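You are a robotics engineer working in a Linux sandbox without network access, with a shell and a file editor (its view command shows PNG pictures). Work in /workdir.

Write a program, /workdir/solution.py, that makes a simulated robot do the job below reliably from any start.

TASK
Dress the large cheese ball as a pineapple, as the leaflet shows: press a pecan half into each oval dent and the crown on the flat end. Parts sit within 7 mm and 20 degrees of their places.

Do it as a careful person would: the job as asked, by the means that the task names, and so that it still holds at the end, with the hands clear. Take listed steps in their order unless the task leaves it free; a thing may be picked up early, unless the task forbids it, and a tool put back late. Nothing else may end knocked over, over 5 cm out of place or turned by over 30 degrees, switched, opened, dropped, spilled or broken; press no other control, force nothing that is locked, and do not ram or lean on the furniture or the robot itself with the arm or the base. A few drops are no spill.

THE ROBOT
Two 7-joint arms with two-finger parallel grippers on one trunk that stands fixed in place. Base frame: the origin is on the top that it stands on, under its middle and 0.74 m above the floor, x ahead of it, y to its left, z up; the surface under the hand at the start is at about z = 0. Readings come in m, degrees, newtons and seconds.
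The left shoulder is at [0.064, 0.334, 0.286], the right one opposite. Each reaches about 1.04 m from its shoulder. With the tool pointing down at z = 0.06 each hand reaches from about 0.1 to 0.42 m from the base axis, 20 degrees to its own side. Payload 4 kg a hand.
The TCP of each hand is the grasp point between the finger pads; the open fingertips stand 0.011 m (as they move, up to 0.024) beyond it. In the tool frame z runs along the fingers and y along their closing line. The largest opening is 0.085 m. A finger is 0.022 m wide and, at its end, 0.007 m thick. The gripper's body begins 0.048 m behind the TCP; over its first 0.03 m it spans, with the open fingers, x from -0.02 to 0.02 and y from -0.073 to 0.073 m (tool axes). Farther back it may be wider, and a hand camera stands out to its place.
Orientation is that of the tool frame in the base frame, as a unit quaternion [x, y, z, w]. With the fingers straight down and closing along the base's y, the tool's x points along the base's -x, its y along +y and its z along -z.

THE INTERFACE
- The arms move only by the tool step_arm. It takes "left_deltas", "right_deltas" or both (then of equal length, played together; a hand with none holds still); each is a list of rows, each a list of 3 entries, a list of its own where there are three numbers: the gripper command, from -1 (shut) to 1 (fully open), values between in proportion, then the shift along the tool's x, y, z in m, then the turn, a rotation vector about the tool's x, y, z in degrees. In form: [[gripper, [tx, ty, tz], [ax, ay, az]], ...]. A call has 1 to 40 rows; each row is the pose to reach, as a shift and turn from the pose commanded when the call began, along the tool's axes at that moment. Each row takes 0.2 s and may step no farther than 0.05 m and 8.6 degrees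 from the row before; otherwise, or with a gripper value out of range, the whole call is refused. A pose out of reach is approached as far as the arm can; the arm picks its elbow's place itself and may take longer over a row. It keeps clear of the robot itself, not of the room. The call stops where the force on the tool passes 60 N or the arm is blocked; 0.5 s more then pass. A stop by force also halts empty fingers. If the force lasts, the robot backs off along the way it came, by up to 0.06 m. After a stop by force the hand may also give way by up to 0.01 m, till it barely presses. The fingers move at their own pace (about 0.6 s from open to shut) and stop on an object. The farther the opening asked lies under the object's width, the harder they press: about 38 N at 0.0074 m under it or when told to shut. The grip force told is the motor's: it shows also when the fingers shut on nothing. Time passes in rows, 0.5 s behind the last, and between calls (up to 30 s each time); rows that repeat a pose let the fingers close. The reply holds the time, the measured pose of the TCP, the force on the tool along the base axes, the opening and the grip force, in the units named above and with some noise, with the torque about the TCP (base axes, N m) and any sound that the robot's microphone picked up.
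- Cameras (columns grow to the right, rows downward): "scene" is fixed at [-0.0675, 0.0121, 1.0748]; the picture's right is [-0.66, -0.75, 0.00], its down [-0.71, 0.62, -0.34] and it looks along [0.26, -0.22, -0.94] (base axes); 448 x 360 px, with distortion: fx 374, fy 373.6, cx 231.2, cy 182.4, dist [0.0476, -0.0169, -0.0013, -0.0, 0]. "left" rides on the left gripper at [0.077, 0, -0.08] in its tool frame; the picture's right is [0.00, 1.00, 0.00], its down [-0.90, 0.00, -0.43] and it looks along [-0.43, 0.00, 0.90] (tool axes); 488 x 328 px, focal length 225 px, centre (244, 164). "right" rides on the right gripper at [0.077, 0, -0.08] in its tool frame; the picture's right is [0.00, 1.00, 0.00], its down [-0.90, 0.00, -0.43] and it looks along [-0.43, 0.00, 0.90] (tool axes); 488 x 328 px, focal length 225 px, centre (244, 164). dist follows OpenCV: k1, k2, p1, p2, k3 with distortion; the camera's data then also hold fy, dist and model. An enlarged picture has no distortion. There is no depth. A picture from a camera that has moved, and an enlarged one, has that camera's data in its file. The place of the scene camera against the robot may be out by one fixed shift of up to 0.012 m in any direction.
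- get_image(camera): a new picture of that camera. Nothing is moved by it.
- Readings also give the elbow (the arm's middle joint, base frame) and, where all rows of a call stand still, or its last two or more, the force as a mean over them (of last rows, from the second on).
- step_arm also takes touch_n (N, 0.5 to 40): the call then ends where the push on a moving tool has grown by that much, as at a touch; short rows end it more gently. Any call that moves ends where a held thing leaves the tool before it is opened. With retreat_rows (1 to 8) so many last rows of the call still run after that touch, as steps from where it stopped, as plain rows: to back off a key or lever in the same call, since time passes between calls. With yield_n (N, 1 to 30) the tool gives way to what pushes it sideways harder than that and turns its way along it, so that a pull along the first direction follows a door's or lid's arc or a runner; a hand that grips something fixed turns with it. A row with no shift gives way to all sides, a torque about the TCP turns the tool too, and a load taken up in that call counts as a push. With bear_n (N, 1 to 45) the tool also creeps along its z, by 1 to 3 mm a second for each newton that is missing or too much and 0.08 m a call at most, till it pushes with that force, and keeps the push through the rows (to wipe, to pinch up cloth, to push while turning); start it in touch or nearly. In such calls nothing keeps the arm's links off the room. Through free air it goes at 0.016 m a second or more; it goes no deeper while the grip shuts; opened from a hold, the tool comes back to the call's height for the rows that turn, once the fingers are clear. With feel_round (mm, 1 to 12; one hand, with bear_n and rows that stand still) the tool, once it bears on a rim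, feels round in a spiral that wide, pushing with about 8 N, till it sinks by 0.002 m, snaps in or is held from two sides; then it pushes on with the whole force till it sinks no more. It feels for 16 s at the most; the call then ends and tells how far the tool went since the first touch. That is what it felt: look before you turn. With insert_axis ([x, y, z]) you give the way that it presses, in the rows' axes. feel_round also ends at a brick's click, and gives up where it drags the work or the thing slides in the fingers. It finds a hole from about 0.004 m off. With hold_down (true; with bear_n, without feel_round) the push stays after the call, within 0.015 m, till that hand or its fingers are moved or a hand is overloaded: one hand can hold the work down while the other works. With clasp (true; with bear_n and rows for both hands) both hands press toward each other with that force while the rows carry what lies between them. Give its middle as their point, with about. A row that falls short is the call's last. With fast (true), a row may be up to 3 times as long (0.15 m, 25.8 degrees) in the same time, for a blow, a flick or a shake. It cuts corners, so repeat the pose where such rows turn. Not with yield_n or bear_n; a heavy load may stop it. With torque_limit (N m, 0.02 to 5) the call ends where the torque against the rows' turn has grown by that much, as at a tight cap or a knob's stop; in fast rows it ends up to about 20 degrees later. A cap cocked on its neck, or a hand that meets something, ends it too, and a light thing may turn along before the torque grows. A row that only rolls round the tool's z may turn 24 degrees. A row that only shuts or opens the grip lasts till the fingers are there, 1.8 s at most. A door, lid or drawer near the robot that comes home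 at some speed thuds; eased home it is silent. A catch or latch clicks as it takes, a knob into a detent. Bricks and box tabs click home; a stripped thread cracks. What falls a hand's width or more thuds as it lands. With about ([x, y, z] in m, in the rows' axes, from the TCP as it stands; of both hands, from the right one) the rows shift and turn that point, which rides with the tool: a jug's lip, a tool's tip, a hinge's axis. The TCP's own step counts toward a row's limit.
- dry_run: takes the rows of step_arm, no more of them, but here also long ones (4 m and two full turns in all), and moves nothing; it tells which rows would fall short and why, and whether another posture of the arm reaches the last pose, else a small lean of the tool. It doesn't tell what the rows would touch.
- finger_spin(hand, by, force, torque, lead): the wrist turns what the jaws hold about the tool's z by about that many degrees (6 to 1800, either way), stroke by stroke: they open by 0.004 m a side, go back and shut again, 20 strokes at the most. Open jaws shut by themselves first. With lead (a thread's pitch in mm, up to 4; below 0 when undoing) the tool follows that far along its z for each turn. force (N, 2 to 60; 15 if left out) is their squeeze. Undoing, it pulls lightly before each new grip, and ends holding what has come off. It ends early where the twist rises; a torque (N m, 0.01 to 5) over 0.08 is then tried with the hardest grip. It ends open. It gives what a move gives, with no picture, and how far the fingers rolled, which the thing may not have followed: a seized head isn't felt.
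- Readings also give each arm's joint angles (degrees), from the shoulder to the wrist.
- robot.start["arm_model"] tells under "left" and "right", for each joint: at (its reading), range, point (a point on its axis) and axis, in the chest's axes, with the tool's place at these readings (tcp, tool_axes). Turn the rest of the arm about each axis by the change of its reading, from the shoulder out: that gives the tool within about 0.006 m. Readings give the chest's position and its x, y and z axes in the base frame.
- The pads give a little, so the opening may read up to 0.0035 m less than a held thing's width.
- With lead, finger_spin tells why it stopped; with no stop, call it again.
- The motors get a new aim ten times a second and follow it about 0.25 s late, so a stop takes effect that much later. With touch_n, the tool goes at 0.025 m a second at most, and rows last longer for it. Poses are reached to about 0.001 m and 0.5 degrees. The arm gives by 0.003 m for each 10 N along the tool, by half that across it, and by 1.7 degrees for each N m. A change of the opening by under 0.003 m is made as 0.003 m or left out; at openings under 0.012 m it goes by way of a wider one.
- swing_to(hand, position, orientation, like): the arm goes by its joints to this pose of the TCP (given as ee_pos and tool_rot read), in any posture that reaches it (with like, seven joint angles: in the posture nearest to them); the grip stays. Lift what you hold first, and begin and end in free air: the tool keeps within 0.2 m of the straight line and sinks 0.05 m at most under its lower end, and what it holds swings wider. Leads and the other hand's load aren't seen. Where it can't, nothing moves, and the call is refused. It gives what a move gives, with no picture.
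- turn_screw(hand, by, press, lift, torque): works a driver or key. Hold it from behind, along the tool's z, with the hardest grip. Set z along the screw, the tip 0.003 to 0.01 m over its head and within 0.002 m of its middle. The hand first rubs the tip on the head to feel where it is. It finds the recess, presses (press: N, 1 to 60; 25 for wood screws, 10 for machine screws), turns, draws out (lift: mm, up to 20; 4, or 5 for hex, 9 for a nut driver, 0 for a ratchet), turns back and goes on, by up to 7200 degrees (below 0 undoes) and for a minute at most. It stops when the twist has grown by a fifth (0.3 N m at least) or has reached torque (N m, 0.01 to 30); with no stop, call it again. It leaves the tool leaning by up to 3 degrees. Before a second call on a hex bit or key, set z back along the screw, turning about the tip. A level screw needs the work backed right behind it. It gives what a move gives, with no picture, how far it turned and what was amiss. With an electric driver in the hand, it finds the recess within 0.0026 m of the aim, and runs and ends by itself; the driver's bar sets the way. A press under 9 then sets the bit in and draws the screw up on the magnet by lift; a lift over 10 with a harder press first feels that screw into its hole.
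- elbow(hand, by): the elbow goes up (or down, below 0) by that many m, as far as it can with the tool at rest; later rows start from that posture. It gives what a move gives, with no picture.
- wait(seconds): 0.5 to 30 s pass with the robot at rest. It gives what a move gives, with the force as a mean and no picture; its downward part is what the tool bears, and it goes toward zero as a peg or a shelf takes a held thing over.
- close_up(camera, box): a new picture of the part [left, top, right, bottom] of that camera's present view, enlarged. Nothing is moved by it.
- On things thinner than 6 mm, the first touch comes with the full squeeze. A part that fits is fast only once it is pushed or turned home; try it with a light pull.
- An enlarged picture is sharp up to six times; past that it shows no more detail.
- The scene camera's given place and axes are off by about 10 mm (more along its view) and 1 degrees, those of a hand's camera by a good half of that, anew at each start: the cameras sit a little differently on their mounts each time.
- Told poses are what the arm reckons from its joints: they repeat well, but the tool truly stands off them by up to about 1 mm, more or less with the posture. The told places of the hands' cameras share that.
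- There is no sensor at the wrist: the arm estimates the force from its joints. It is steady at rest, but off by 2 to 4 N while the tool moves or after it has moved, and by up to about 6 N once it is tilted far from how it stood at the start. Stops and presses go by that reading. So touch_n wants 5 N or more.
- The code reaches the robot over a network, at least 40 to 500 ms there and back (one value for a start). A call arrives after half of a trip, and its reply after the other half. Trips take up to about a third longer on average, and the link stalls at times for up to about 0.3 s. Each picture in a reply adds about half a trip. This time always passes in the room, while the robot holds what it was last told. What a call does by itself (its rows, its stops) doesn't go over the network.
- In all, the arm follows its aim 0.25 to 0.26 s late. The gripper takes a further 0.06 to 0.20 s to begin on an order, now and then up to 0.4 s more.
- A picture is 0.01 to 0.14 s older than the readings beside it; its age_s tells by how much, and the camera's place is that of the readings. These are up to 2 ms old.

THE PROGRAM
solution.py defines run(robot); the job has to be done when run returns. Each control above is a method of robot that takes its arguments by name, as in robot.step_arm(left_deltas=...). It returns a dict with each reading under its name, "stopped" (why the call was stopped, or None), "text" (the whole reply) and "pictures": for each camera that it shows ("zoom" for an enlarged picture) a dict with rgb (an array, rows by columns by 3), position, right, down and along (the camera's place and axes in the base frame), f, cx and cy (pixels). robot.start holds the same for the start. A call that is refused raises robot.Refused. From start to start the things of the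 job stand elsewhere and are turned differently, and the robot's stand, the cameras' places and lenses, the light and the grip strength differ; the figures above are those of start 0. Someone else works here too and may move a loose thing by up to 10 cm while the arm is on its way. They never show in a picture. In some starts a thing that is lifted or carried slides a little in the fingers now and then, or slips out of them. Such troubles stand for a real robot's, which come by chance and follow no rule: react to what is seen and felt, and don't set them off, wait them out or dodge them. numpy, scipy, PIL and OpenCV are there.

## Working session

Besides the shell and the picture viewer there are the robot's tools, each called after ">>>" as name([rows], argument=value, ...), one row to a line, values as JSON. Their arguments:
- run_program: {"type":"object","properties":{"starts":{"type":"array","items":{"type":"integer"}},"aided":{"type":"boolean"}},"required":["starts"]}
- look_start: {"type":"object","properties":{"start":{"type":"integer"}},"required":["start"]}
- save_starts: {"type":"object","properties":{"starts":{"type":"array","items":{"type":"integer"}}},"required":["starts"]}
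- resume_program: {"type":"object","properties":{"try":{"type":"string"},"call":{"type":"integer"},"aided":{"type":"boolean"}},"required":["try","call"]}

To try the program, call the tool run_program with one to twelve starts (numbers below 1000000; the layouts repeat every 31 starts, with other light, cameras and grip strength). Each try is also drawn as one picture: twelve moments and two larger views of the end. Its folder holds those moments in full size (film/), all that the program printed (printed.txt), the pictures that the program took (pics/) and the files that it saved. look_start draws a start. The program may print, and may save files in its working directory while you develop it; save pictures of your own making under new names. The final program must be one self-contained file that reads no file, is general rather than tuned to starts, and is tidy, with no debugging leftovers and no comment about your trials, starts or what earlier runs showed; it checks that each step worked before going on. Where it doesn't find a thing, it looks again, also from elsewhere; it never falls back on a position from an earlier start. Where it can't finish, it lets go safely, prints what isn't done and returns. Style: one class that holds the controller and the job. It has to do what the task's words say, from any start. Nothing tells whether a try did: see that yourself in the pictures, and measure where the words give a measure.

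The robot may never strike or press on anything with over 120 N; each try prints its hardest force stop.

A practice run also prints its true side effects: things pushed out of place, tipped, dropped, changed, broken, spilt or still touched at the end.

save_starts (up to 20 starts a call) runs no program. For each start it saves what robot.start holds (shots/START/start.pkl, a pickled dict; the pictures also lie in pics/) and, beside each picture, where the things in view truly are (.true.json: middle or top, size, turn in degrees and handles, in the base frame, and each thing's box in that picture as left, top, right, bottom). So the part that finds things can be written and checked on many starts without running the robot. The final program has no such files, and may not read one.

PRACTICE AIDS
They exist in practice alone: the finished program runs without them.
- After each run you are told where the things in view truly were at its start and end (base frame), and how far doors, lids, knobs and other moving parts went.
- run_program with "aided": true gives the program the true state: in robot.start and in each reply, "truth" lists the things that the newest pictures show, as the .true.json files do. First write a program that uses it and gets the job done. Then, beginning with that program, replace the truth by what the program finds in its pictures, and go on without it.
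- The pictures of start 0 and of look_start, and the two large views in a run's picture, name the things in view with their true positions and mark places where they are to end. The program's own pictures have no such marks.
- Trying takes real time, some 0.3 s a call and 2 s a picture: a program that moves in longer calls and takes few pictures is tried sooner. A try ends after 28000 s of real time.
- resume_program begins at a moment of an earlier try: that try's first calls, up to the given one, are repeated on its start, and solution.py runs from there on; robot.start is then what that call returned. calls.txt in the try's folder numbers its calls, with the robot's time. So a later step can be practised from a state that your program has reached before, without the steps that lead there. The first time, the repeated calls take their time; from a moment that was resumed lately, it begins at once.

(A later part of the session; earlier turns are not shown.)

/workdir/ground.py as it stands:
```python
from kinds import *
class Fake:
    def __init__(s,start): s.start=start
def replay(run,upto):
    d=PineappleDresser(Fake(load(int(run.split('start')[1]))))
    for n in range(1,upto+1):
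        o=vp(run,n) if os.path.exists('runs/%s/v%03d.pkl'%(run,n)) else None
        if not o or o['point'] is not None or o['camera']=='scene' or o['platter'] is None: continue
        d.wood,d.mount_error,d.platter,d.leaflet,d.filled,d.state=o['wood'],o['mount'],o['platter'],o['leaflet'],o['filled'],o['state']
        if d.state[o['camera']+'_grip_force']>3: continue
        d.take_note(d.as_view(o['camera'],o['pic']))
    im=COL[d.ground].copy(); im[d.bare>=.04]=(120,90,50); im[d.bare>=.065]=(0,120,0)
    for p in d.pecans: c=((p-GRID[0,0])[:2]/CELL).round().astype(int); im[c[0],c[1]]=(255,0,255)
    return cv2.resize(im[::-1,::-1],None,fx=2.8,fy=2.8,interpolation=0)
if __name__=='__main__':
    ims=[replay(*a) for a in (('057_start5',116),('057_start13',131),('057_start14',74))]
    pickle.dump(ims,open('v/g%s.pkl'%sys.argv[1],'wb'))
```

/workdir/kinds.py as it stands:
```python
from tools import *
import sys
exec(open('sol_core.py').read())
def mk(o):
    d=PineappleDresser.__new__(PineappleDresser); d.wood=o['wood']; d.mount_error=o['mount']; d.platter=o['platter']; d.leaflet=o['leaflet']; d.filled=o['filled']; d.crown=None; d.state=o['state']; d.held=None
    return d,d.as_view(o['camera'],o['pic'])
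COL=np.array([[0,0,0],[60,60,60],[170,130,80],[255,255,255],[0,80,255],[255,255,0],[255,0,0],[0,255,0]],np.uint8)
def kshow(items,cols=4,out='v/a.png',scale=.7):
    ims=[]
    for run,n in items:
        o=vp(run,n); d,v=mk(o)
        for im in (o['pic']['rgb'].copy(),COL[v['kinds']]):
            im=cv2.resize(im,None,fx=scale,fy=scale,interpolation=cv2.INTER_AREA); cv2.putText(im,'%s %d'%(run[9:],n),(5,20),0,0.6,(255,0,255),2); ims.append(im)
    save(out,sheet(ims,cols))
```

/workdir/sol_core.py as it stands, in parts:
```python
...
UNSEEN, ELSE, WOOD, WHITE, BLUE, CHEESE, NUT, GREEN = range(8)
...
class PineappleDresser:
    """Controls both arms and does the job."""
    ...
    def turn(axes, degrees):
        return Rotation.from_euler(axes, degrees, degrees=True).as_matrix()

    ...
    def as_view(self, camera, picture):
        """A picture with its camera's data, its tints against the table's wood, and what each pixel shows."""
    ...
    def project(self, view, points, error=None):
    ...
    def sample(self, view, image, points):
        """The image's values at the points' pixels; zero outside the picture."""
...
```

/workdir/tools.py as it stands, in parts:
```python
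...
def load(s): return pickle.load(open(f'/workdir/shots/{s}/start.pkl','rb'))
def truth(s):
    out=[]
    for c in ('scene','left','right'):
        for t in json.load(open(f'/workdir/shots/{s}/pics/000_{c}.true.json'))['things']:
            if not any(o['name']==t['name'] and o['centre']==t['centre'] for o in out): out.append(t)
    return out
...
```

```bash
cd /workdir && cat > colours.py <<'E'
from ground import *
for s in sorted(int(x) for x in os.listdir('shots')):
    st=load(s); d=PineappleDresser(Fake(st)); T=truth(s); out=[]
    for cam in ('left','right'):
        v=d.as_view(cam,st['pictures'][cam]); eye=v['position']; o=cam[0]+':'
        def stat(P):
            P=np.array(P).reshape(-1,3); px=d.project(v,P); ok=(px[:,1]<175)&(px[:,1]>0)&(px[:,0]>0)&(px[:,0]<487)&(np.linalg.norm(P-eye,axis=1)<.65); P=P[ok]
            return d.sample(v,v['kinds'],P),d.sample(v,v['red'],P),d.sample(v,v['blue'],P)
        B=[np.array(t['centre'])+d.turn('z',t['yaw'])@[x*t['size'][0],y*t['size'][1],.004] for t in T if t['name']=='pecan board' for x in np.linspace(-.35,.35,8) for y in np.linspace(-.35,.35,8)]
        k,r,b=stat(B); k2=k[(k!=NUT)]
        o+=' board %s'%('W%.2f C%.2f (%.2f %.2f)'%((k2==WHITE).mean(),(k2==CHEESE).mean(),np.median(r),np.median(b)) if len(k2)>10 else '-'*26)
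        m=cv2.erode((v['kinds']==NUT).astype(np.uint8),np.ones((3,3)))>0; m[175:]=0
        if m.sum()>30:
            mar=v['red'][m]-np.interp(v['blue'][m],(-.2,0,.2),(.19,.13,-.03)); o+=' nut %.2f %.2f margin %.2f'%(np.median(v['red'][m]),np.median(v['blue'][m]),np.median(mar))
        out.append(o.ljust(64))
    print('%2d'%s,*out)
E
python3 colours.py
```

```text
 0 l: board -------------------------- nut 0.23 -0.04 margin 0.10   r: board W1.00 C0.00 (-0.22 0.28) nut 0.26 -0.08 margin 0.10    
 1 l: board -------------------------- nut 0.26 -0.06 margin 0.11   r: board -------------------------- nut 0.29 -0.15 margin 0.12  
 2 l: board W1.00 C0.00 (-0.21 0.27) nut 0.26 -0.06 margin 0.11     r: board W1.00 C0.00 (-0.21 0.27) nut 0.26 -0.06 margin 0.11    
 3 l: board -------------------------- nut 0.26 -0.08 margin 0.10   r: board -------------------------- nut 0.28 -0.12 margin 0.11  
 4 l: board -------------------------- nut 0.29 -0.13 margin 0.12   r: board -------------------------- nut 0.25 -0.05 margin 0.11  
 5 l: board -------------------------- nut 0.27 -0.09 margin 0.11   r: board -------------------------- nut 0.24 -0.04 margin 0.10  
 6 l: board -------------------------- nut 0.24 -0.06 margin 0.10   r: board -------------------------- nut 0.27 -0.08 margin 0.11  
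 7 l: board -------------------------- nut 0.25 -0.07 margin 0.10   r: board -------------------------- nut 0.28 -0.12 margin 0.11  
 8 l: board W1.00 C0.00 (-0.22 0.27) nut 0.25 -0.05 margin 0.10     r: board -------------------------- nut 0.25 -0.05 margin 0.10  
 9 l: board -------------------------- nut 0.30 0.04 margin 0.15    r: board -------------------------- nut 0.24 -0.02 margin 0.11  
10 l: board -------------------------- nut 0.25 0.04 margin 0.12    r: board -------------------------- nut 0.24 -0.05 margin 0.10  
11 l: board -------------------------- nut 0.28 -0.15 margin 0.11   r: board -------------------------- nut 0.23 0.01 margin 0.10   
12 l: board -------------------------- nut 0.27 -0.09 margin 0.12   r: board -------------------------- nut 0.24 -0.05 margin 0.10  
13 l: board -------------------------- nut 0.26 0.02 margin 0.13    r: board -------------------------- nut 0.28 -0.10 margin 0.12  
14 l: board -------------------------- nut 0.25 -0.07 margin 0.10   r: board W1.00 C0.00 (-0.23 0.29) nut 0.26 -0.09 margin 0.11    
15 l: board -------------------------- nut 0.28 -0.14 margin 0.11   r: board -------------------------- nut 0.28 -0.13 margin 0.11  
16 l: board W1.00 C0.00 (-0.22 0.28) nut 0.26 -0.06 margin 0.11     r: board W0.98 C0.00 (-0.22 0.28) nut 0.23 -0.00 margin 0.10    
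17 l: board -------------------------- nut 0.28 -0.09 margin 0.12   r: board -------------------------- nut 0.26 -0.08 margin 0.10  
18 l: board -------------------------- nut 0.27 -0.11 margin 0.11   r: board -------------------------- nut 0.23 -0.01 margin 0.10  
19 l: board -------------------------- nut 0.29 -0.14 margin 0.12   r: board W1.00 C0.00 (-0.23 0.29) nut 0.26 -0.07 margin 0.11    
20 l: board -------------------------- nut 0.25 -0.05 margin 0.11   r: board -------------------------- nut 0.28 -0.10 margin 0.12  
21 l: board -------------------------- nut 0.28 -0.11 margin 0.12   r: board W1.00 C0.00 (-0.21 0.28) nut 0.24 -0.03 margin 0.11    
22 l: board -------------------------- nut 0.25 -0.05 margin 0.10   r: board -------------------------- nut 0.25 -0.05 margin 0.10  
23 l: board -------------------------- nut 0.26 -0.07 margin 0.10   r: board W1.00 C0.00 (-0.22 0.29) nut 0.28 -0.11 margin 0.12    
24 l: board -------------------------- nut 0.26 -0.05 margin 0.11   r: board -------------------------- nut 0.25 -0.06 margin 0.11  
25 l: board -------------------------- nut 0.26 -0.11 margin 0.10   r: board -------------------------- nut 0.27 -0.13 margin 0.10  
26 l: board -------------------------- nut 0.27 -0.09 margin 0.11   r: board -------------------------- nut 0.25 -0.06 margin 0.10  
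27 l: board W1.00 C0.00 (-0.21 0.27) nut 0.24 -0.04 margin 0.10     r: board W1.00 C0.00 (-0.22 0.28)                               
28 l: board -------------------------- nut 0.25 -0.04 margin 0.11   r: board -------------------------- nut 0.26 -0.08 margin 0.11  
29 l: board -------------------------- nut 0.26 -0.03 margin 0.11   r: board W1.00 C0.00 (-0.21 0.27) nut 0.24 -0.05 margin 0.10    
30 l: board -------------------------- nut 0.26 -0.07 margin 0.10   r: board -------------------------- nut 0.25 -0.06 margin 0.10  
31 l: board W1.00 C0.00 (-0.22 0.28) nut 0.25 -0.05 margin 0.10     r: board W0.97 C0.02 (-0.22 0.28) nut 0.26 -0.07 margin 0.11    
32 l: board -------------------------- nut 0.26 -0.06 margin 0.11   r: board W1.00 C0.00 (-0.22 0.28) nut 0.29 -0.14 margin 0.12    
33 l: board -------------------------- nut 0.27 -0.12 margin 0.11   r: board W0.98 C0.00 (-0.22 0.28) nut 0.26 -0.08 margin 0.11    
34 l: board -------------------------- nut 0.26 -0.03 margin 0.12   r: board -------------------------- nut 0.27 -0.10 margin 0.11  
35 l: board -------------------------- nut 0.30 -0.12 margin 0.13   r: board -------------------------- nut 0.23 -0.00 margin 0.10  
36 l: board -------------------------- nut 0.26 -0.07 margin 0.11   r: board -------------------------- nut 0.25 -0.04 margin 0.10  
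37 l: board -------------------------- nut 0.26 -0.07 margin 0.10   r: board -------------------------- nut 0.24 -0.02 margin 0.10  
38 l: board -------------------------- nut 0.25 -0.03 margin 0.11   r: board -------------------------- nut 0.27 -0.08 margin 0.12  
39 l: board -------------------------- nut 0.26 -0.07 margin 0.11   r: board -------------------------- nut 0.26 -0.09 margin 0.10  
40 l: board -------------------------- nut 0.29 -0.03 margin 0.15   r: board -------------------------- nut 0.24 -0.02 margin 0.11  
41 l: board -------------------------- nut 0.29 -0.09 margin 0.13   r: board -------------------------- nut 0.26 -0.05 margin 0.12  
42 l: board -------------------------- nut 0.21 0.01 margin 0.10    r: board -------------------------- nut 0.24 -0.04 margin 0.11  
43 l: board -------------------------- nut 0.28 -0.09 margin 0.12   r: board -------------------------- nut 0.26 -0.07 margin 0.10  
44 l: board -------------------------- nut 0.26 -0.02 margin 0.11   r: board -------------------------- nut 0.27 -0.11 margin 0.11  
45 l: board -------------------------- nut 0.25 -0.05 margin 0.10   r: board -------------------------- nut 0.26 -0.06 margin 0.11  
46 l: board -------------------------- nut 0.26 -0.07 margin 0.12   r: board -------------------------- nut 0.25 -0.07 margin 0.10  
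47 l: board -------------------------- nut 0.26 -0.06 margin 0.10   r: board W1.00 C0.00 (-0.22 0.28) nut 0.26 -0.07 margin 0.11    
48 l: board -------------------------- nut 0.27 -0.12 margin 0.11   r: board -------------------------- nut 0.28 -0.14 margin 0.12  
49 l: board -------------------------- nut 0.26 -0.07 margin 0.11   r: board -------------------------- nut 0.24 -0.04 margin 0.11  
50 l: board W1.00 C0.00 (-0.22 0.29) nut 0.27 -0.09 margin 0.12     r: board W1.00 C0.00 (-0.22 0.28) nut 0.27 -0.10 margin 0.11    
```

```bash
cd /workdir && wc -l src/*.py && cat src/00_head.py src/05_init.py
```

```text
   95 src/00_head.py
   27 src/05_init.py
  502 src/10_motion.py
  125 src/20_views.py
  202 src/25_scene.py
   88 src/28_table.py
  176 src/30_pecans.py
  196 src/40_handling.py
  374 src/50_job.py
    4 src/90_run.py
 1789 total
"""Dress the cheese ball as a pineapple: 14 pecan halves, row by row, then the crown.

Lengths are in metres. A pose is a pair (position, rotation matrix) in the base frame.
"""
from itertools import product

import cv2
import numpy as np
from scipy.ndimage import binary_fill_holes, distance_transform_edt, gaussian_filter, map_coordinates
from scipy.optimize import least_squares
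from scipy.spatial.transform import Rotation

HANDS = ("left", "right")
OTHER = {"left": "right", "right": "left"}
UP = np.array([0.0, 0.0, 1.0])
DOWN = np.diag([-1.0, 1.0, -1.0])  # fingers straight down, closing along y

# The hand.
FULL_OPENING = 0.085
CAMERA_AT = np.array([0.077, 0.0, -0.08])
CAMERA_AXES = Rotation.from_matrix(np.array([[0, 1, 0], [-0.9, 0, -0.43], [-0.43, 0, 0.9]]).T).as_matrix()
AIM_OFF_FINGERS = 11  # degrees from the tool's z to the middle of the part of the picture that the fingers leave free
HAND_SPHERES = np.array([  # x, y, z, radius in the tool frame
    [0, 0, -0.078, 0.034], [0, 0.046, -0.088, 0.025], [0, -0.046, -0.088, 0.025],
    [0, 0, -0.128, 0.041], [0, 0, -0.165, 0.040], [0, 0, -0.205, 0.040], [0, 0, -0.250, 0.042],
    [0.080, 0, -0.104, 0.026], [-0.041, 0, -0.113, 0.024],
    [0.055, 0.024, -0.164, 0.028], [0.055, -0.024, -0.164, 0.028]])

# The mast of the robot's head, as capsules: one end, other end, radius.
MAST = [((0, 0, 0), (0, 0, 0.05), 0.054), ((-0.125, 0, 0.103), (0.075, 0, 0.103), 0.031),
        ((0, 0, 0.11), (-0.16, 0, 0.80), 0.024), ((-0.16, -0.05, 0.95), (-0.16, 0.05, 0.95), 0.16)]

# The ball in the platter's frame (x towards the flat end), in the leaflet's order.
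# Each dent: x, y, z in mm, then pitch and roll of its floor in degrees.
DENTS = [(-25.6, 0, 56.6, 1.6, 0), (-67.6, 0, 54.3, -8.7, 0),
         (16.4, 0, 51.8, 12.2, 0), (-109.7, 0, 43.4, -23.0, 0),
         (-46.6, 25.8, 52.8, -3.6, -17.0), (-46.6, -25.8, 52.8, -3.6, 17.0),
         (-4.6, 25.8, 51.5, 7.1, -17.2), (-4.6, -25.8, 51.5, 7.1, 17.2),
         (-88.5, 25.7, 46.2, -15.6, -19.5), (-88.5, -25.7, 46.2, -15.6, 19.5),
         (-25.6, 48.5, 42.6, 1.9, -36.3), (-25.6, -48.5, 42.6, 1.9, 36.3),
         (-67.4, 48.6, 39.6, -9.8, -38.8), (-67.4, -48.6, 39.6, -9.8, 38.8)]
STEEP = range(10, 14)  # a pecan slides out of these dents unless it sticks
DENT_RADII = (0.0165, 0.0100)
SEAT = (60.2, 0, 26.7, 60.0, 0)  # the round mark on the flat end
BALL_TOP = (-37, 0, 56.6, 0, 0)
BALL_CENTRE = np.array([-0.032, 0.0, 0.012])
BALL_RADII = np.array([0.107, 0.068, 0.046])
PLATTER_RADII = np.array([0.18, 0.10])
PLATTER_PROFILE = (-0.02, -0.012, -0.004, 0.002, 0.003), (0.0082, 0.0105, 0.014, 0.014, 0)  # from its rim, height
BOARD_HEIGHT = 0.008

# Solids with oval sections: both radii, then rows of height and share of the radii.
# A pecan half has x along it and z out of its grooved dome.
PECAN = ((0.0153, 0.00905),
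         np.array([[-0.0045, 0.96], [-0.002, 1], [0, 1], [0.0015, 0.96], [0.003, 0.79], [0.0045, 0.5]]))
# The crown without the tips of its leaves, from the middle of the tuft by which it is held.
CROWN = ((0.019, 0.019), np.array([[-0.06, 0.72], [-0.005, 1.15], [0.026, 0.6]]))
TUFT_RADIUS = 0.027
SLANTS = {0: 0, 15: 0.3, 30: 0.6, 45: 1, 60: 1.2, 75: 2, 90: 2.4, 102: 3}  # of the fingers to its axis, with their cost
CROWN_STEPS = np.r_[0.009, 0.006, 0.004, 0.003, np.arange(0.0024, -0.009, -0.0006)]
TIP_LIFT = 0.0032  # the fingertips stay this far above the base of a pecan that they hold
PECAN_STEPS = np.r_[0.007, 0.005, 0.0035, np.arange(0.0022, -0.004, -0.0007)]
SPLAY = 0.002  # the fingertips stand about this much wider than the opening reads
FLIP = np.diag([1.0, -1.0, -1.0])

# The leaflet leans back from its front edge, at the far side of the table.
LEAFLET_WIDTH = 0.42
LEAFLET_LENGTH = 0.30
LEAFLET_LEAN = np.radians(28.3)
TABLE = np.array([[-0.64, -0.62], [0.19, 0.62]])  # two corners, in the leaflet's frame
FREE_ROOM = np.array([[-0.73, -0.69], [0.21, 0.95]])  # walls and furniture may stand beyond this
# Its three dark drawings of the platter: place across and up the sheet, both radii, slant in degrees.
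LEAFLET_DRAWINGS = [(-0.1265, 0.0615, 0.069, 0.039, 0), (0.0255, 0.0685, 0.069, 0.029, 13),
                    (0.1515, 0.190, 0.045, 0.019, 14)]

# The map of the table.
CELL = 0.01
GRID = np.moveaxis(np.mgrid[-0.3:1.0:CELL, -1.0:1.0:CELL, 0:1], 0, -1)[:, :, 0]

# Seconds after which the robot gives up.
TIME_FOR_PECANS = 4500
TIME_FOR_CROWN = 1000
TIME_FOR_REPAIRS = 1500

# What a pixel can show.
UNSEEN, ELSE, WOOD, WHITE, BLUE, CHEESE, NUT, GREEN = range(8)


class Setback(Exception):
    """A step could not be done as planned."""


class PineappleDresser:
    """Controls both arms and does the job."""


    def __init__(self, robot):
        self.robot = robot
        self.state = robot.start
        self.random = np.random.default_rng(1)
        self.chain = {hand: self.read_chain(hand) for hand in HANDS}
        self.aim = {hand: self.pose(hand) for hand in HANDS}
        self.opening = {hand: FULL_OPENING for hand in HANDS}
        self.mount_error = {camera: np.zeros(6) for camera in HANDS + ("scene",)}
        self.wood = {}  # each camera's colour of the table, as its white balance
        self.calibrated = False
        self.hands = HANDS  # those whose cameras can be trusted
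        self.active = "left"  # the hand that is not parked
        self.held = None  # what the active hand holds, in which grip, and how often it may still go to the ball
        self.refused = []  # postures that a swing could not pass
        self.leaflet = None  # pose of the middle of its front edge, x towards the wall
        self.platter = None  # pose of its middle on the table
        self.crown = None  # pose of the crown, unless it is held or lost
        self.pecans = []  # where loose pecans were last seen
        self.tried = []  # where a thing was to be taken or put down
        self.dropped = None  # where a thing last slipped out of the fingers
        self.ground = np.full(GRID.shape[:2], UNSEEN)  # what each cell of the table showed
        self.bare = np.zeros(GRID.shape[:2])  # how far round each cell the table is bare
        self.filled = set()  # the dents that hold a pecan
        self.crowned = False
        self.deadline = TIME_FOR_PECANS
```

```bash
cd /workdir && cat src/10_motion.py src/20_views.py
```

```text
    # ------------------------------------------------------------------ geometry

    @staticmethod
    def turn(axes, degrees):
        return Rotation.from_euler(axes, degrees, degrees=True).as_matrix()

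    @staticmethod
    def unit(v):
        return v / np.linalg.norm(v, axis=-1, keepdims=True)

    @staticmethod
    def heading(v):
        return np.degrees(np.arctan2(v[1], v[0]))

    @staticmethod
    def angle(a, b):
        """Degrees between two unit vectors."""
        return np.degrees(np.arccos(np.clip(a @ b, -1, 1)))

    @staticmethod
    def twist(a, b):
        """Degrees between two orientations."""
        return np.degrees(np.arccos(np.clip(((a * b).sum() - 1) / 2, -1, 1)))

    @staticmethod
    def to_segment(points, a, b):
        a, along = np.asarray(a, float), np.subtract(b, a)
        share = np.clip((points - a) @ along / max(along @ along, 1e-12), 0, 1)
        return np.linalg.norm(points - a - share[..., None] * along, axis=-1)

    @staticmethod
    def tip_reach(opening):
        """How far the fingertips stand beyond the TCP at this opening."""
        return 0.0238 - 0.0571 * (1 - np.sqrt(1 - ((opening / 2 - 0.0046) / 0.0571) ** 2))

    @staticmethod
    def backed(pose, distance):
        """The pose drawn back along the fingers."""
        return pose[0] - distance * pose[1][:, 2], pose[1]

    @staticmethod
    def placed(frame, pose):
        """A pose given in this frame, in the frame's own surroundings."""
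        return frame[0] + frame[1] @ pose[0], frame[1] @ pose[1]

    @staticmethod
    def reach(solid, directions):
        """How far a solid reaches from its middle along each of these directions of its own frame."""
        radii, profile = solid
        wide = np.hypot(radii[0] * directions[..., 0], radii[1] * directions[..., 1])
        return (wide[..., None] * profile[:, 1] + directions[..., 2:] * profile[:, 0]).max(-1)

    @staticmethod
    def upright(axis):
        """An orientation with its z along this axis."""
        return Rotation.align_vectors([axis], [UP])[0].as_matrix()

    def leanings(self, degrees, count=8):
        """Orientations whose z leans this far from the vertical, to all sides."""
        return [self.turn("zyz", [-side, degrees, side]) for side in np.arange(count if degrees else 1) * 360 / count]

    def on_ball(self, place):
        """The pose of a dent or of the crown's seat, with z along its outward normal."""
        origin, axes = self.platter
        return origin + axes @ (np.array(place[:3]) / 1000), axes @ self.turn("yx", place[3:])

    # ------------------------------------------------------------------ kinematics

    def read_chain(self, hand):
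        model, chest = self.robot.start["arm_model"][hand], np.array(self.robot.start["chest position"])
        axis = self.unit(np.array(model["axis"]))
        skew = np.array([np.cross(np.eye(3), a) for a in axis])
        limits = np.radians(model["range"])
        limits[1, 0], limits[2] = -0.6, (-2.1, 2.1)  # the elbow stays up and in front, where swings keep to their plan
        limits[5, 0] = 0  # the wrist bends one way only, since a swing may not pass its straight position
        return {"at": np.radians(model["at"]), "limits": limits, "axis": axis,
                "skew": skew, "skew2": skew @ skew, "point": np.array(model["point"]) + chest,
                "tcp": np.array(model["tcp"]) + chest,
                "tool": Rotation.from_matrix(np.array(model["tool_axes"]).T).as_matrix()}

    def forward(self, hand, q):
        """TCP, tool axes, joint points and joint axes for each row of joint angles."""
        chain, q = self.chain[hand], np.atleast_2d(q)
        change = (q - chain["at"])[..., None, None]
        turns = np.eye(3) + np.sin(change) * chain["skew"] + (1 - np.cos(change)) * chain["skew2"]
        rot, shift = np.broadcast_to(np.eye(3), (len(q), 3, 3)), np.zeros((len(q), 3))
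        points, axes = np.empty((len(q), 7, 3)), np.empty((len(q), 7, 3))
        for i in range(7):
            points[:, i] = rot @ chain["point"][i] + shift
            axes[:, i] = rot @ chain["axis"][i]
            rot = rot @ turns[:, i]
            shift = points[:, i] - rot @ chain["point"][i]
        return rot @ chain["tcp"] + shift, rot @ chain["tool"], points, axes

    def inverse(self, hand, pose, q, steps):
        """Damped least squares from each row of q; also tells which rows reach the pose."""
        q = np.array(q, ndmin=2)
        for _ in range(steps):
            tcp, tool, points, axes = self.forward(hand, q)
            twist = Rotation.from_matrix(pose[1] @ tool.transpose(0, 2, 1)).as_rotvec()
            error = np.c_[pose[0] - tcp, 0.3 * twist]
            if np.abs(error).max() < 1e-4:
                break
            jac = np.concatenate([np.cross(axes, tcp[:, None] - points), 0.3 * axes], 2)
            gram = jac.transpose(0, 2, 1) @ jac + 1e-4 * np.eye(6)
            step = (jac @ np.linalg.solve(gram, error[..., None]))[..., 0]
            q += step * np.minimum(1, 0.4 / (np.abs(step).max(1) + 1e-9))[:, None]
        return q, np.linalg.norm(error, axis=1) < 1e-3

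    def seeds(self, hand, pose):
        """Rough postures for a pose: the elbow swung about the shoulder-wrist line, the shoulder bent either way."""
        chain = self.chain[hand]
        shoulder, wrist = chain["point"][1], pose[0] - 0.309 * pose[1][:, 2]
        span = np.linalg.norm(wrist - shoulder)
        if not 0.22 < span < 0.733:
            return np.empty((0, 7))
        line = (wrist - shoulder) / span
        along = (0.421 ** 2 - 0.314 ** 2 + span ** 2) / (2 * span)
        side = self.unit(np.cross(line, UP + [1e-3, 0, 0]))
        swivel = np.radians(np.arange(-88, 89, 11))[:, None]
        elbow = shoulder + along * line + np.sqrt(0.421 ** 2 - along ** 2) * (
            np.cos(swivel) * np.cross(side, line) + np.sin(swivel) * side)
        upper, fore = self.unit(elbow - shoulder), self.unit(wrist - elbow)
        upper, fore = np.tile(upper, (2, 1)), np.tile(fore, (2, 1))
        fingers = np.broadcast_to(pose[1][:, 2], upper.shape)
        q = np.zeros((len(upper), 7))
        links = (np.broadcast_to(UP, upper.shape), upper, fore, fingers)
        for k, sign in enumerate((np.repeat([[1], [-1]], len(swivel), 0), 1, 1)):
            axes = self.forward(hand, q)[3]
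            q[:, 2 * k] = self.angle_about(axes[:, 2 * k + 1], sign * np.cross(links[k], links[k + 1]), axes[:, 2 * k])
            axes = self.forward(hand, q)[3]
            q[:, 2 * k + 1] = self.angle_about(links[k], links[k + 1], axes[:, 2 * k + 1])
        _, tool, _, axes = self.forward(hand, q)
        q[:, 6] = self.angle_about(tool[:, :, 0], np.broadcast_to(pose[1][:, 0], upper.shape), axes[:, 6])
        return q

    @staticmethod
    def angle_about(a, b, axis):
        """Radians that turn a onto b about the axis, row by row."""
        flat = (a * b).sum(1) - (a * axis).sum(1) * (b * axis).sum(1)
        return np.arctan2((np.cross(a, b) * axis).sum(1), flat)

    def joint_room(self, hand, q):
        """Degrees to the nearest joint limit or, roughly, to a singular posture."""
        limits, (tcp, _, points, axes) = self.chain[hand]["limits"], self.forward(hand, q)
        jac = np.concatenate([np.cross(axes, tcp[:, None] - points), 0.3 * axes], 2)
        weakest = np.sqrt(np.abs(np.linalg.eigvalsh(jac.transpose(0, 2, 1) @ jac)[:, 0]))
        return np.minimum(np.degrees(np.minimum(q - limits[:, 0], limits[:, 1] - q)).min(-1), 400 * (weakest - 0.035))

    # ------------------------------------------------------------------ clearance

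    def body(self, hand, q, opening):
        """The arm as spheres: 8 for the fingers and their load, then hand, wrist, forearm, elbow and upper arm."""
        tcp, tool, points, axes = self.forward(hand, q)
        half, tip = opening / 2, self.tip_reach(opening)
        fingers = [[0, s * y, z, r] for y, z, r in ((half + 0.002, tip - 0.011, 0.012),
                                                    (half + 0.008, tip - 0.036, 0.015),
                                                    (half + 0.018, tip - 0.062, 0.022)) for s in (1, -1)]
        load = [[0, 0, tip - 0.005, 0.005]] * 2
        if self.held and self.held["hand"] == hand and self.held["solid"] is CROWN:
            load = [[0, 0, 0, 0.035], [*(-0.045 * self.held["grip"]["pose"][1][2]), 0.02]]
        local = np.r_[fingers, load, HAND_SPHERES]
        centres = [tcp[:, None] + local[:, :3] @ tool.transpose(0, 2, 1)]
        radii = list(local[:, 3])
        for joint, inner, width, count, radius in ((5, 3, 0.018, 5, 0.044), (3, 1, 0.030, 7, 0.050)):
            centres.append(points[:, joint, None] + np.array([[width], [-width]]) * axes[:, joint, None])
            share = np.arange(1, count + 1)[:, None] / (count + 1)
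            centres.append(points[:, joint, None] + share * (points[:, inner] - points[:, joint])[:, None])
            radii += [radius] * (count + 2)
        return np.concatenate(centres, 1), np.array(radii)

    def to_leaflet(self, points):
        """A lower bound of the distance to the leaflet with its stand."""
        back, across, height = np.moveaxis((points - self.leaflet[0]) @ self.leaflet[1], -1, 0)
        face = height * np.sin(LEAFLET_LEAN) - back * np.cos(LEAFLET_LEAN)
        slope = height * np.cos(LEAFLET_LEAN) + back * np.sin(LEAFLET_LEAN)
        beyond = np.where(face > 0, slope - LEAFLET_LENGTH, height - LEAFLET_LENGTH * np.cos(LEAFLET_LEAN))
        gaps = np.stack([face, beyond, np.abs(across) - LEAFLET_WIDTH / 2])
        return np.linalg.norm(np.maximum(gaps, 0), axis=0) + np.minimum(gaps.max(0), 0)

    def to_platter_rim(self, points):
        """Roughly the distance in plan to the platter's outline, negative inside."""
        local = ((points - self.platter[0]) @ self.platter[1])[..., :2]
        scale = (np.abs(local / PLATTER_RADII) ** 2.4).sum(-1) ** (1 / 2.4) + 1e-9
        return np.linalg.norm(local, axis=-1) * (1 - 1 / scale)

    def to_ball(self, points, swell=0.0):
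        """Roughly the distance to the ball, made larger all round by swell."""
        radii = BALL_RADII + swell
        local = ((points - self.platter[0]) @ self.platter[1] - BALL_CENTRE) / radii
        scale = np.linalg.norm(local, axis=-1) + 1e-9
        return scale * (scale - 1) / (np.linalg.norm(local / radii, axis=-1) + 1e-9)

    def to_low_things(self, points):
        """Distance to the table with what may lie on it, to the platter, to the dressed ball and to the crown."""
        cell = np.clip(((points - GRID[0, 0])[..., :2] / CELL).astype(int), 0, np.array(self.bare.shape) - 1)
        table = points[..., 2] - BOARD_HEIGHT * (self.bare[cell[..., 0], cell[..., 1]] < 0.03)
        platter = np.maximum(self.to_platter_rim(points), points[..., 2] - 0.016)
        return np.min([table, platter, self.to_ball(points, 0.007), self.to_crown(points)], 0)

    def to_crown(self, points):
        if self.crown is None:
            return np.ones(points.shape[:-1])
        return self.to_segment(points, self.crown[0], self.backed(self.crown, 0.04)[0]) - 0.031

    def to_fixtures(self, points):
        """Distance to the leaflet, the walls and the mast."""
        plan = ((points - self.leaflet[0]) @ self.leaflet[1])[..., :2]
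        askew = 0.05 * np.abs(plan[..., 1]) * (plan[..., 0] > 0)
        found = [self.to_leaflet(points), np.minimum(plan - FREE_ROOM[0], FREE_ROOM[1] - plan).min(-1) - askew]
        found += [self.to_segment(points, a, b) - radius for a, b, radius in MAST]
        return np.min(found, 0)

    def to_column(self, hand, points):
        shoulder = self.chain[hand]["point"][1]
        foot = np.r_[self.chain[hand]["point"][0, :2], 0.0]
        return np.minimum(self.to_segment(points, foot, foot + 0.25 * UP) - 0.052,
                          np.linalg.norm(points - shoulder, axis=-1) - 0.072)

    def clearance(self, hand, q, opening, working=False, beside=None):
        """The least gap around the arm. Working fingers may come close to the work.

        beside is the posture of the other arm; without it only that arm's column counts.
        """
        centres, radii = self.body(hand, q, opening)
        work = self.to_low_things(centres)
        if working:
            work[:, :8] = 1.0
        gap = np.minimum(np.minimum(work, self.to_fixtures(centres)), self.to_column(OTHER[hand], centres))
        gap[:, :-7] = np.minimum(gap[:, :-7], self.to_column(hand, centres[:, :-7]))
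        folded = np.linalg.norm(centres[:, :21, None] - centres[:, None, -9:], axis=-1) - radii[-9:]
        gap[:, :21] = np.minimum(gap[:, :21], folded.min(-1))
        if beside is not None:
            others, sizes = self.body(OTHER[hand], beside, self.opening[OTHER[hand]])
            gap = np.minimum(gap, (np.linalg.norm(centres[:, :, None] - others, axis=-1) - sizes).min(-1) - 0.012)
        return (gap - radii).min(1)

    # ------------------------------------------------------------------ planning

    def joints(self, hand):
        return np.radians(self.state[hand + "_joint angles"])

    @staticmethod
    def between(start, end, step=0.04, degrees=8.0):
        """Evenly spaced poses on the straight way from start to end."""
        twist = Rotation.from_matrix(start[1].T @ end[1]).as_rotvec()
        count = int(np.ceil(max(np.linalg.norm(end[0] - start[0]) / step,
                                np.degrees(np.linalg.norm(twist)) / degrees, 1e-6)))
        return [(start[0] + share * (end[0] - start[0]), start[1] @ Rotation.from_rotvec(share * twist).as_matrix())
                for share in np.arange(1, count + 1) / count]

    def follow(self, hand, q, poses, opening, beside=None):
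        """Track straight moves through the poses from each posture; gives the least gap and joint room."""
        gap, room = np.ones(len(q)), np.full(len(q), 180.0)
        for start, end in zip(poses, poses[1:]):
            for pose in self.between(start, end, 0.035, 14.0):
                moved, reached = self.inverse(hand, pose, q, 5)
                smooth = reached & (np.abs(moved - q).max(1) < 0.6)
                q = moved
                gap = np.minimum(gap, self.clearance(hand, q, opening, True, beside))
                room = np.minimum(room, np.where(smooth, self.joint_room(hand, q), -1))
        return gap, room

    def plan(self, hand, poses, opening=None, start=None):
        """The best posture at poses[0] from which straight moves lead through the rest.

        Gives a dict with the hand, the poses, the posture and its cost, or None.
        """
        opening = self.opening[hand] if opening is None else opening
        start = self.joints(hand) if start is None else start
        seeds = self.seeds(hand, poses[0])
        if not len(seeds):
            return None
        seeds = seeds[self.joint_room(hand, seeds) > 0]
        q, reached = self.inverse(hand, poses[0], np.r_[[start], seeds], 12)
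        q = q[reached & (self.joint_room(hand, q) > 9)]
< truncated lines 277-365 >
...sition=pose[0].tolist(), like=np.degrees(q).tolist(),
                                             orientation=Rotation.from_matrix(pose[1]).as_quat().tolist())
        except self.robot.Refused as refusal:
            self.refused += [q, (q + self.joints(hand)) / 2]
            raise Setback(f"swing refused: {refusal}") from refusal
        self.aim[hand] = pose
        self.check_arrival(hand, 0.004)
        if np.abs(self.joints(hand) - q).max() > 0.6:
            raise Setback(f"the {hand} arm took another posture")

    def is_holding(self, hand):
        return self.state[hand + "_grip_width"] > self.opening[hand] + 0.0009

    def check_arrival(self, hand, within):
        position, axes = self.pose(hand)
        if self.held and not self.is_holding(self.held["hand"]):
            self.held, self.dropped, self.aim[hand] = None, self.pose(self.active)[0] * [1, 1, 0], (position, axes)
            self.map_ground(self.dropped, 0.2, UNSEEN)
            raise Setback("it slipped out of the fingers")
        off = np.linalg.norm(position - self.aim[hand][0])
        if self.state["stopped"] or off > within or self.twist(axes, self.aim[hand][1]) > 3.5:
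            self.aim[hand] = position, axes
            raise Setback(f"the {hand} hand did not arrive: {self.state['stopped'] or 'it fell short'}")

    def go(self, plan):
        """Bring the arm to the first pose of a plan, with the other arm out of its way."""
        hand, goal = plan["hand"], plan["q"]
        gap = self.least_gap(plan, self.joints(OTHER[hand]))
        if self.active == OTHER[hand] or gap < 0.025 and gap < self.least_gap(plan) - 0.004:
            self.park(OTHER[hand], plan)
        self.active = hand
        waypoints = self.route(hand, goal)
        if waypoints is None:
            self.park(OTHER[hand], plan)
            waypoints = self.route(hand, goal)
        self.travel(hand, waypoints, plan["poses"][0])

    def travel(self, hand, waypoints, pose):
        if waypoints is None:
            raise Setback(f"no free way for the {hand} arm")
        path = [self.joints(hand)] + waypoints
        hops = [q for a, b in zip(path, path[1:]) for q in self.hops(hand, a, b)]
        for q in hops[:-1]:
            tcp, tool = self.forward(hand, q)[:2]
            self.swing(hand, (tcp[0], tool[0]), q)
        self.swing(hand, pose, hops[-1])

    def least_gap(self, plan, beside=None):
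        """The least gap all through a plan, with the other arm in the posture beside."""
        hand, q, opening = plan["hand"], plan["q"][None], self.opening[plan["hand"]]
        return min(self.clearance(hand, q, opening, True, beside)[0],
                   self.follow(hand, q, plan["poses"], opening, beside)[0][0])

    def park(self, hand, wanted=None):
        """Fold the arm up beside its column, where it leaves room for the other arm's plan."""
        side, shoulder = (1 if hand == "left" else -1), self.chain[hand]["point"][1]
        plans = []
        for bearing, penalty in ((75, 0), (105, 0.5), (45, 1), (135, 2), (10, 3), (-25, 4)):
            outward = self.turn("z", side * bearing)
            position = shoulder + outward @ [0.28, 0, 0.07]
            plan = self.cheapest(self.plan(hand, [(position, outward @ self.turn("z", roll) @ DOWN)])
                                 for roll in (0, 90, -90, 180))
            if plan and plan["gap"] > 0.03:
                gap = self.least_gap(wanted, plan["q"]) if wanted else 1
                if gap > 0.003:
                    plans.append(dict(plan, cost=plan["cost"] + 1.5 * penalty + 1000 * max(0, 0.025 - gap)))
        for plan in sorted(plans, key=lambda plan: plan["cost"]):
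            waypoints = self.route(hand, plan["q"])
            if waypoints:
                return self.travel(hand, waypoints, plan["poses"][0])
        raise Setback(f"nowhere to park the {hand} arm")

    def glide(self, hand, *poses, opening=None, step=0.03, rest=1, within=0.003, **options):
        """Move straight through the poses, then rest for some rows; without poses only the fingers move."""
        if opening is not None:
            self.opening[hand] = opening
        start = self.aim[hand]
        path = [p for a, b in zip((start,) + poses, poses) for p in self.between(a, b, step)]
        path += [poses[-1] if poses else start] * rest
        command = 2 * self.opening[hand] / FULL_OPENING - 1
        for first in range(0, len(path), 40):
            origin, axes = self.aim[hand]
            part = path[first:first + 40]
            rows = [[command, (axes.T @ (position - origin)).tolist(),
                     Rotation.from_matrix(axes.T @ tool).as_rotvec(degrees=True).tolist()] for position, tool in part]
            try:
                self.state = self.robot.step_arm(**{hand + "_deltas": rows}, **options)
            except self.robot.Refused as refusal:
                raise Setback(f"move refused: {refusal}") from refusal
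            self.aim[hand] = part[-1]
            self.check_arrival(hand, within)

    def set_opening(self, hand, opening):
        if abs(opening - self.opening[hand]) > 1e-4:
            self.glide(hand, opening=opening, rest=4, within=0.012)
        return self.state[hand + "_grip_width"]

    def grasp(self, hand, grip):
        """Close the fingers no harder than needed: a hard grip squashes a pecan, and jolts the ball in pressing."""
        for opening in grip["width"] - grip["squeeze"] - 0.0009 * np.arange(5):
            if self.opening[hand] < opening + 0.0035:
                self.set_opening(hand, opening + 0.0055)
            if self.set_opening(hand, opening) > opening + 0.0012 and self.state[hand + "_grip_force"] > 4.2:
                return
        raise Setback("the fingers closed on nothing")

    def feel_to(self, hand, pose):
        """Move slowly to the pose; tells whether the hand got there without meeting anything."""
        held = self.held
        try:
            self.glide(hand, pose, touch_n=10)
        except Setback:
            if held is not self.held:
                raise
            return False
        return True

    def press(self, hand, pose, normal, heights, force, lag=0.006):
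        """Step down through these heights over the pose till the push has grown by force or the hand lags behind.

        Tells whether that happened. Well above the pose it takes a clearer push, since the reading wanders.
        """
        pushes = []
        for height in heights:
            self.glide(hand, (pose[0] + height * normal, pose[1]), rest=3, within=0.012)
            pushes.append(normal @ self.state[hand + "_contact_force"])
            if (pushes[-1] - np.median(pushes) > force + 1500 * max(0, height - 0.0015)
                    or (self.pose(hand)[0] - self.aim[hand][0]) @ normal > lag):
                return True
        return False

    def withdraw(self, hand, *poses):
        """Back away from the work through the poses, also where such a move is stopped once."""
        for pose in poses:
            try:
                self.glide(hand, pose, within=0.012)
            except Setback:
                self.glide(hand, pose, within=0.012)

    # ------------------------------------------------------------------ pictures

    def as_view(self, camera, picture):
        """A picture with its camera's data, its tints against the table's wood, and what each pixel shows."""
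        log = np.log(cv2.GaussianBlur(picture["rgb"].astype(np.float32), (0, 0), 0.8) + 4)
        red, blue, light = log[..., 0] - log[..., 1], log[..., 2] - log[..., 1], log[..., 1]
        if camera not in self.wood:
            wooden = (red - blue > 0.42) & (red > 0.12) & (light > 3.3)
            self.wood[camera] = np.median(red[wooden]), np.median(blue[wooden])
        red, blue = red - self.wood[camera][0], blue - self.wood[camera][1]
        rules = {GREEN: (red < -0.34) & (blue < 0.17) | (red + 0.25 * blue < -0.21) & (blue < 0),
                 BLUE: (red < -0.33) & (blue > 0.25),
                 NUT: red > np.interp(blue, (-0.2, 0, 0.2), (0.19, 0.13, -0.03)), ELSE: light < 3.2,
                 WHITE: (red < -0.11) & (blue > 0.19), CHEESE: (red < -0.085) & (red > -0.26),
                 WOOD: (red > -0.085) & (np.abs(blue) < 0.2)}
        kinds = np.select(list(rules.values()), list(rules), ELSE).astype(np.uint8)
        axes = Rotation.from_matrix(np.c_[picture["right"], picture["down"], picture["along"]]).as_matrix()
        return {"camera": camera, "position": np.array(picture["position"]), "axes": axes,
                "focal": np.array([picture["f"], picture.get("fy") or picture["f"]]),
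                "centre": np.array([picture["cx"], picture["cy"]]) - 0.5, "lens": np.array(picture.get("dist", ())),
                "red": red, "blue": blue, "light": light, "kinds": kinds}

    def eye(self, view, error=None):
        """The pose of a view's camera, corrected for the error of its mount."""
        error = self.mount_error[view["camera"]] if error is None else error
        return view["position"] + view["axes"] @ error[:3], view["axes"] @ Rotation.from_rotvec(error[3:]).as_matrix()

    def project(self, view, points, error=None):
        position, axes = self.eye(view, error)
        local = (points - position) @ axes
        flat = np.clip(local[..., :2] / np.maximum(local[..., 2:], 1e-4), -2, 2)
        if view["lens"].any():
            squared = np.minimum((flat ** 2).sum(-1, keepdims=True), 2.0)
            flat = flat * (1 + squared * (view["lens"][0] + squared * view["lens"][1]))
        return flat * view["focal"] + view["centre"]

    def rays(self, view, pixels):
        flat = ideal = (np.asarray(pixels, float) - view["centre"]) / view["focal"]
        for _ in range(4 if view["lens"].any() else 0):
            squared = (ideal ** 2).sum(-1, keepdims=True)
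            ideal = flat / (1 + squared * (view["lens"][0] + squared * view["lens"][1]))
        return self.unit(np.concatenate([ideal, np.ones_like(ideal[..., :1])], -1) @ self.eye(view)[1].T)

    def on_level(self, view, pixels, height):
        """Where the rays through the pixels meet the level plane at this height."""
        position, rays = self.eye(view)[0], self.rays(view, pixels)
        return position + rays * (height - position[2]) / np.minimum(rays[..., 2:], -1e-3)

    def sample(self, view, image, points):
        """The image's values at the points' pixels; zero outside the picture."""
        pixels = np.rint(self.project(view, points)).astype(int)
        u, v = pixels[..., 0], pixels[..., 1]
        inside = (u >= 0) & (v >= 0) & (u < image.shape[1]) & (v < image.shape[0])
        values = image[np.where(inside, v, 0), np.where(inside, u, 0)]
        values[~inside] = 0
        return values

    def photo(self, camera, point=None, radius=None):
        """A whole picture, or an enlarged one of what lies within radius of the point."""
        if point is None:
            return self.as_view(camera, self.robot.get_image(camera=camera)["pictures"][camera])
        first, (position, axes) = self.robot.start["pictures"][camera], self.pose(camera)
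        frame = {"camera": camera, "position": position + axes @ CAMERA_AT, "axes": axes @ CAMERA_AXES,
                 "focal": first["f"], "centre": np.array([first["cx"], first["cy"]]), "lens": np.zeros(0)}
        size = np.array(first["rgb"].shape[1::-1], float)
        depth = max((point - frame["position"]) @ frame["axes"][:, 2], 0.05)
        half = size / size[1] * np.clip(first["f"] * radius / depth, size[1] / 12, size[1] / 2.2)
        middle = np.clip(self.project(frame, point), half, size - half)
        reply = self.robot.close_up(camera=camera, box=np.r_[middle - half, middle + half].tolist())
        return self.as_view(camera, reply["pictures"]["zoom"])

    def sight_gap(self, eye, points):
        """How closely the lines of sight from the eye to the points pass fixtures, ball and crown."""
        line = points[..., None, :] + np.linspace(0.04, 1, 25)[:, None] * (eye - points)[..., None, :]
        crown = self.to_crown(line) + np.where(self.to_crown(points) < -0.01, 1, 0.008)[..., None]
        return np.min([self.to_fixtures(line), self.to_ball(line, -0.004), crown,
                       *(self.to_column(hand, line) for hand in HANDS)], 0).min(-1)

    def in_sight(self, view, points):
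        """Which of the points a hand's present view shows from near enough, with nothing before them."""
        eye, other = self.eye(view)[0], OTHER[view["camera"]]
        centres, radii = self.body(other, self.joints(other), self.opening[other])
        passing = np.linalg.norm(np.cross(self.unit(points - eye)[:, None], centres[0] - eye), axis=-1)
        kinds = self.sample(view, view["kinds"], points)
        fingers = np.isin(kinds, (WHITE, CHEESE)) & (self.project(view, points)[:, 1] > view["centre"][1])
        return ((kinds > ELSE) & ~fingers & (np.linalg.norm(points - eye, axis=1) < 0.55)
                & (passing > radii).all(1) & (self.sight_gap(eye, points) > 0))

    def look_at(self, point, distance, hands, earlier=(), apart=35, turned=0, normal=UP, lean=40):
        """Aim a hand's camera at the point, from up to lean degrees off the normal; gives the hand, or None.

        The line of sight lies apart degrees from those of the earlier tool axes, and the tool is turned from them.
        """
        base = self.upright(normal)
        aimed = DOWN @ self.turn("y", AIM_OFF_FINGERS)
        sight = self.turn("y", -AIM_OFF_FINGERS)[:, 2]
        options = []
        for tilt in np.linspace(0, lean, 3):
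            for leaning in base @ np.array(self.leanings(tilt, 12)):
                eye = point + distance * leaning[:, 2]
                if self.sight_gap(eye, point) < 0.002:
                    continue
                for roll in range(0, 360, 30):
                    axes = leaning @ self.turn("z", roll) @ aimed
                    if all(self.angle(axes @ sight, other @ sight) >= apart
                           and self.twist(axes, other) >= turned for other in earlier):
                        for hand in hands:
                            effort = self.twist(axes, self.aim[hand][1]) + 60 * (hand != self.active)
                            options.append((effort + (0.5 if earlier else 2) * tilt, hand,
                                            (eye - axes @ CAMERA_AT, axes), 0.02 * tilt * (not earlier)))
        plans = []
        for _, hand, pose, penalty in sorted(options, key=lambda option: option[0]):
            plan = self.plan(hand, [pose])
            if plan and plan["gap"] > 0.015:
                plans.append(dict(plan, cost=plan["cost"] + penalty + 1.5 * (hand != self.active)))
            if len(plans) == 12:
                break
        for plan in sorted(plans, key=lambda plan: plan["cost"])[:3]:
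            try:
                self.go(plan)
                return plan["hand"]
            except Setback as setback:
                print(setback)
        return None
```

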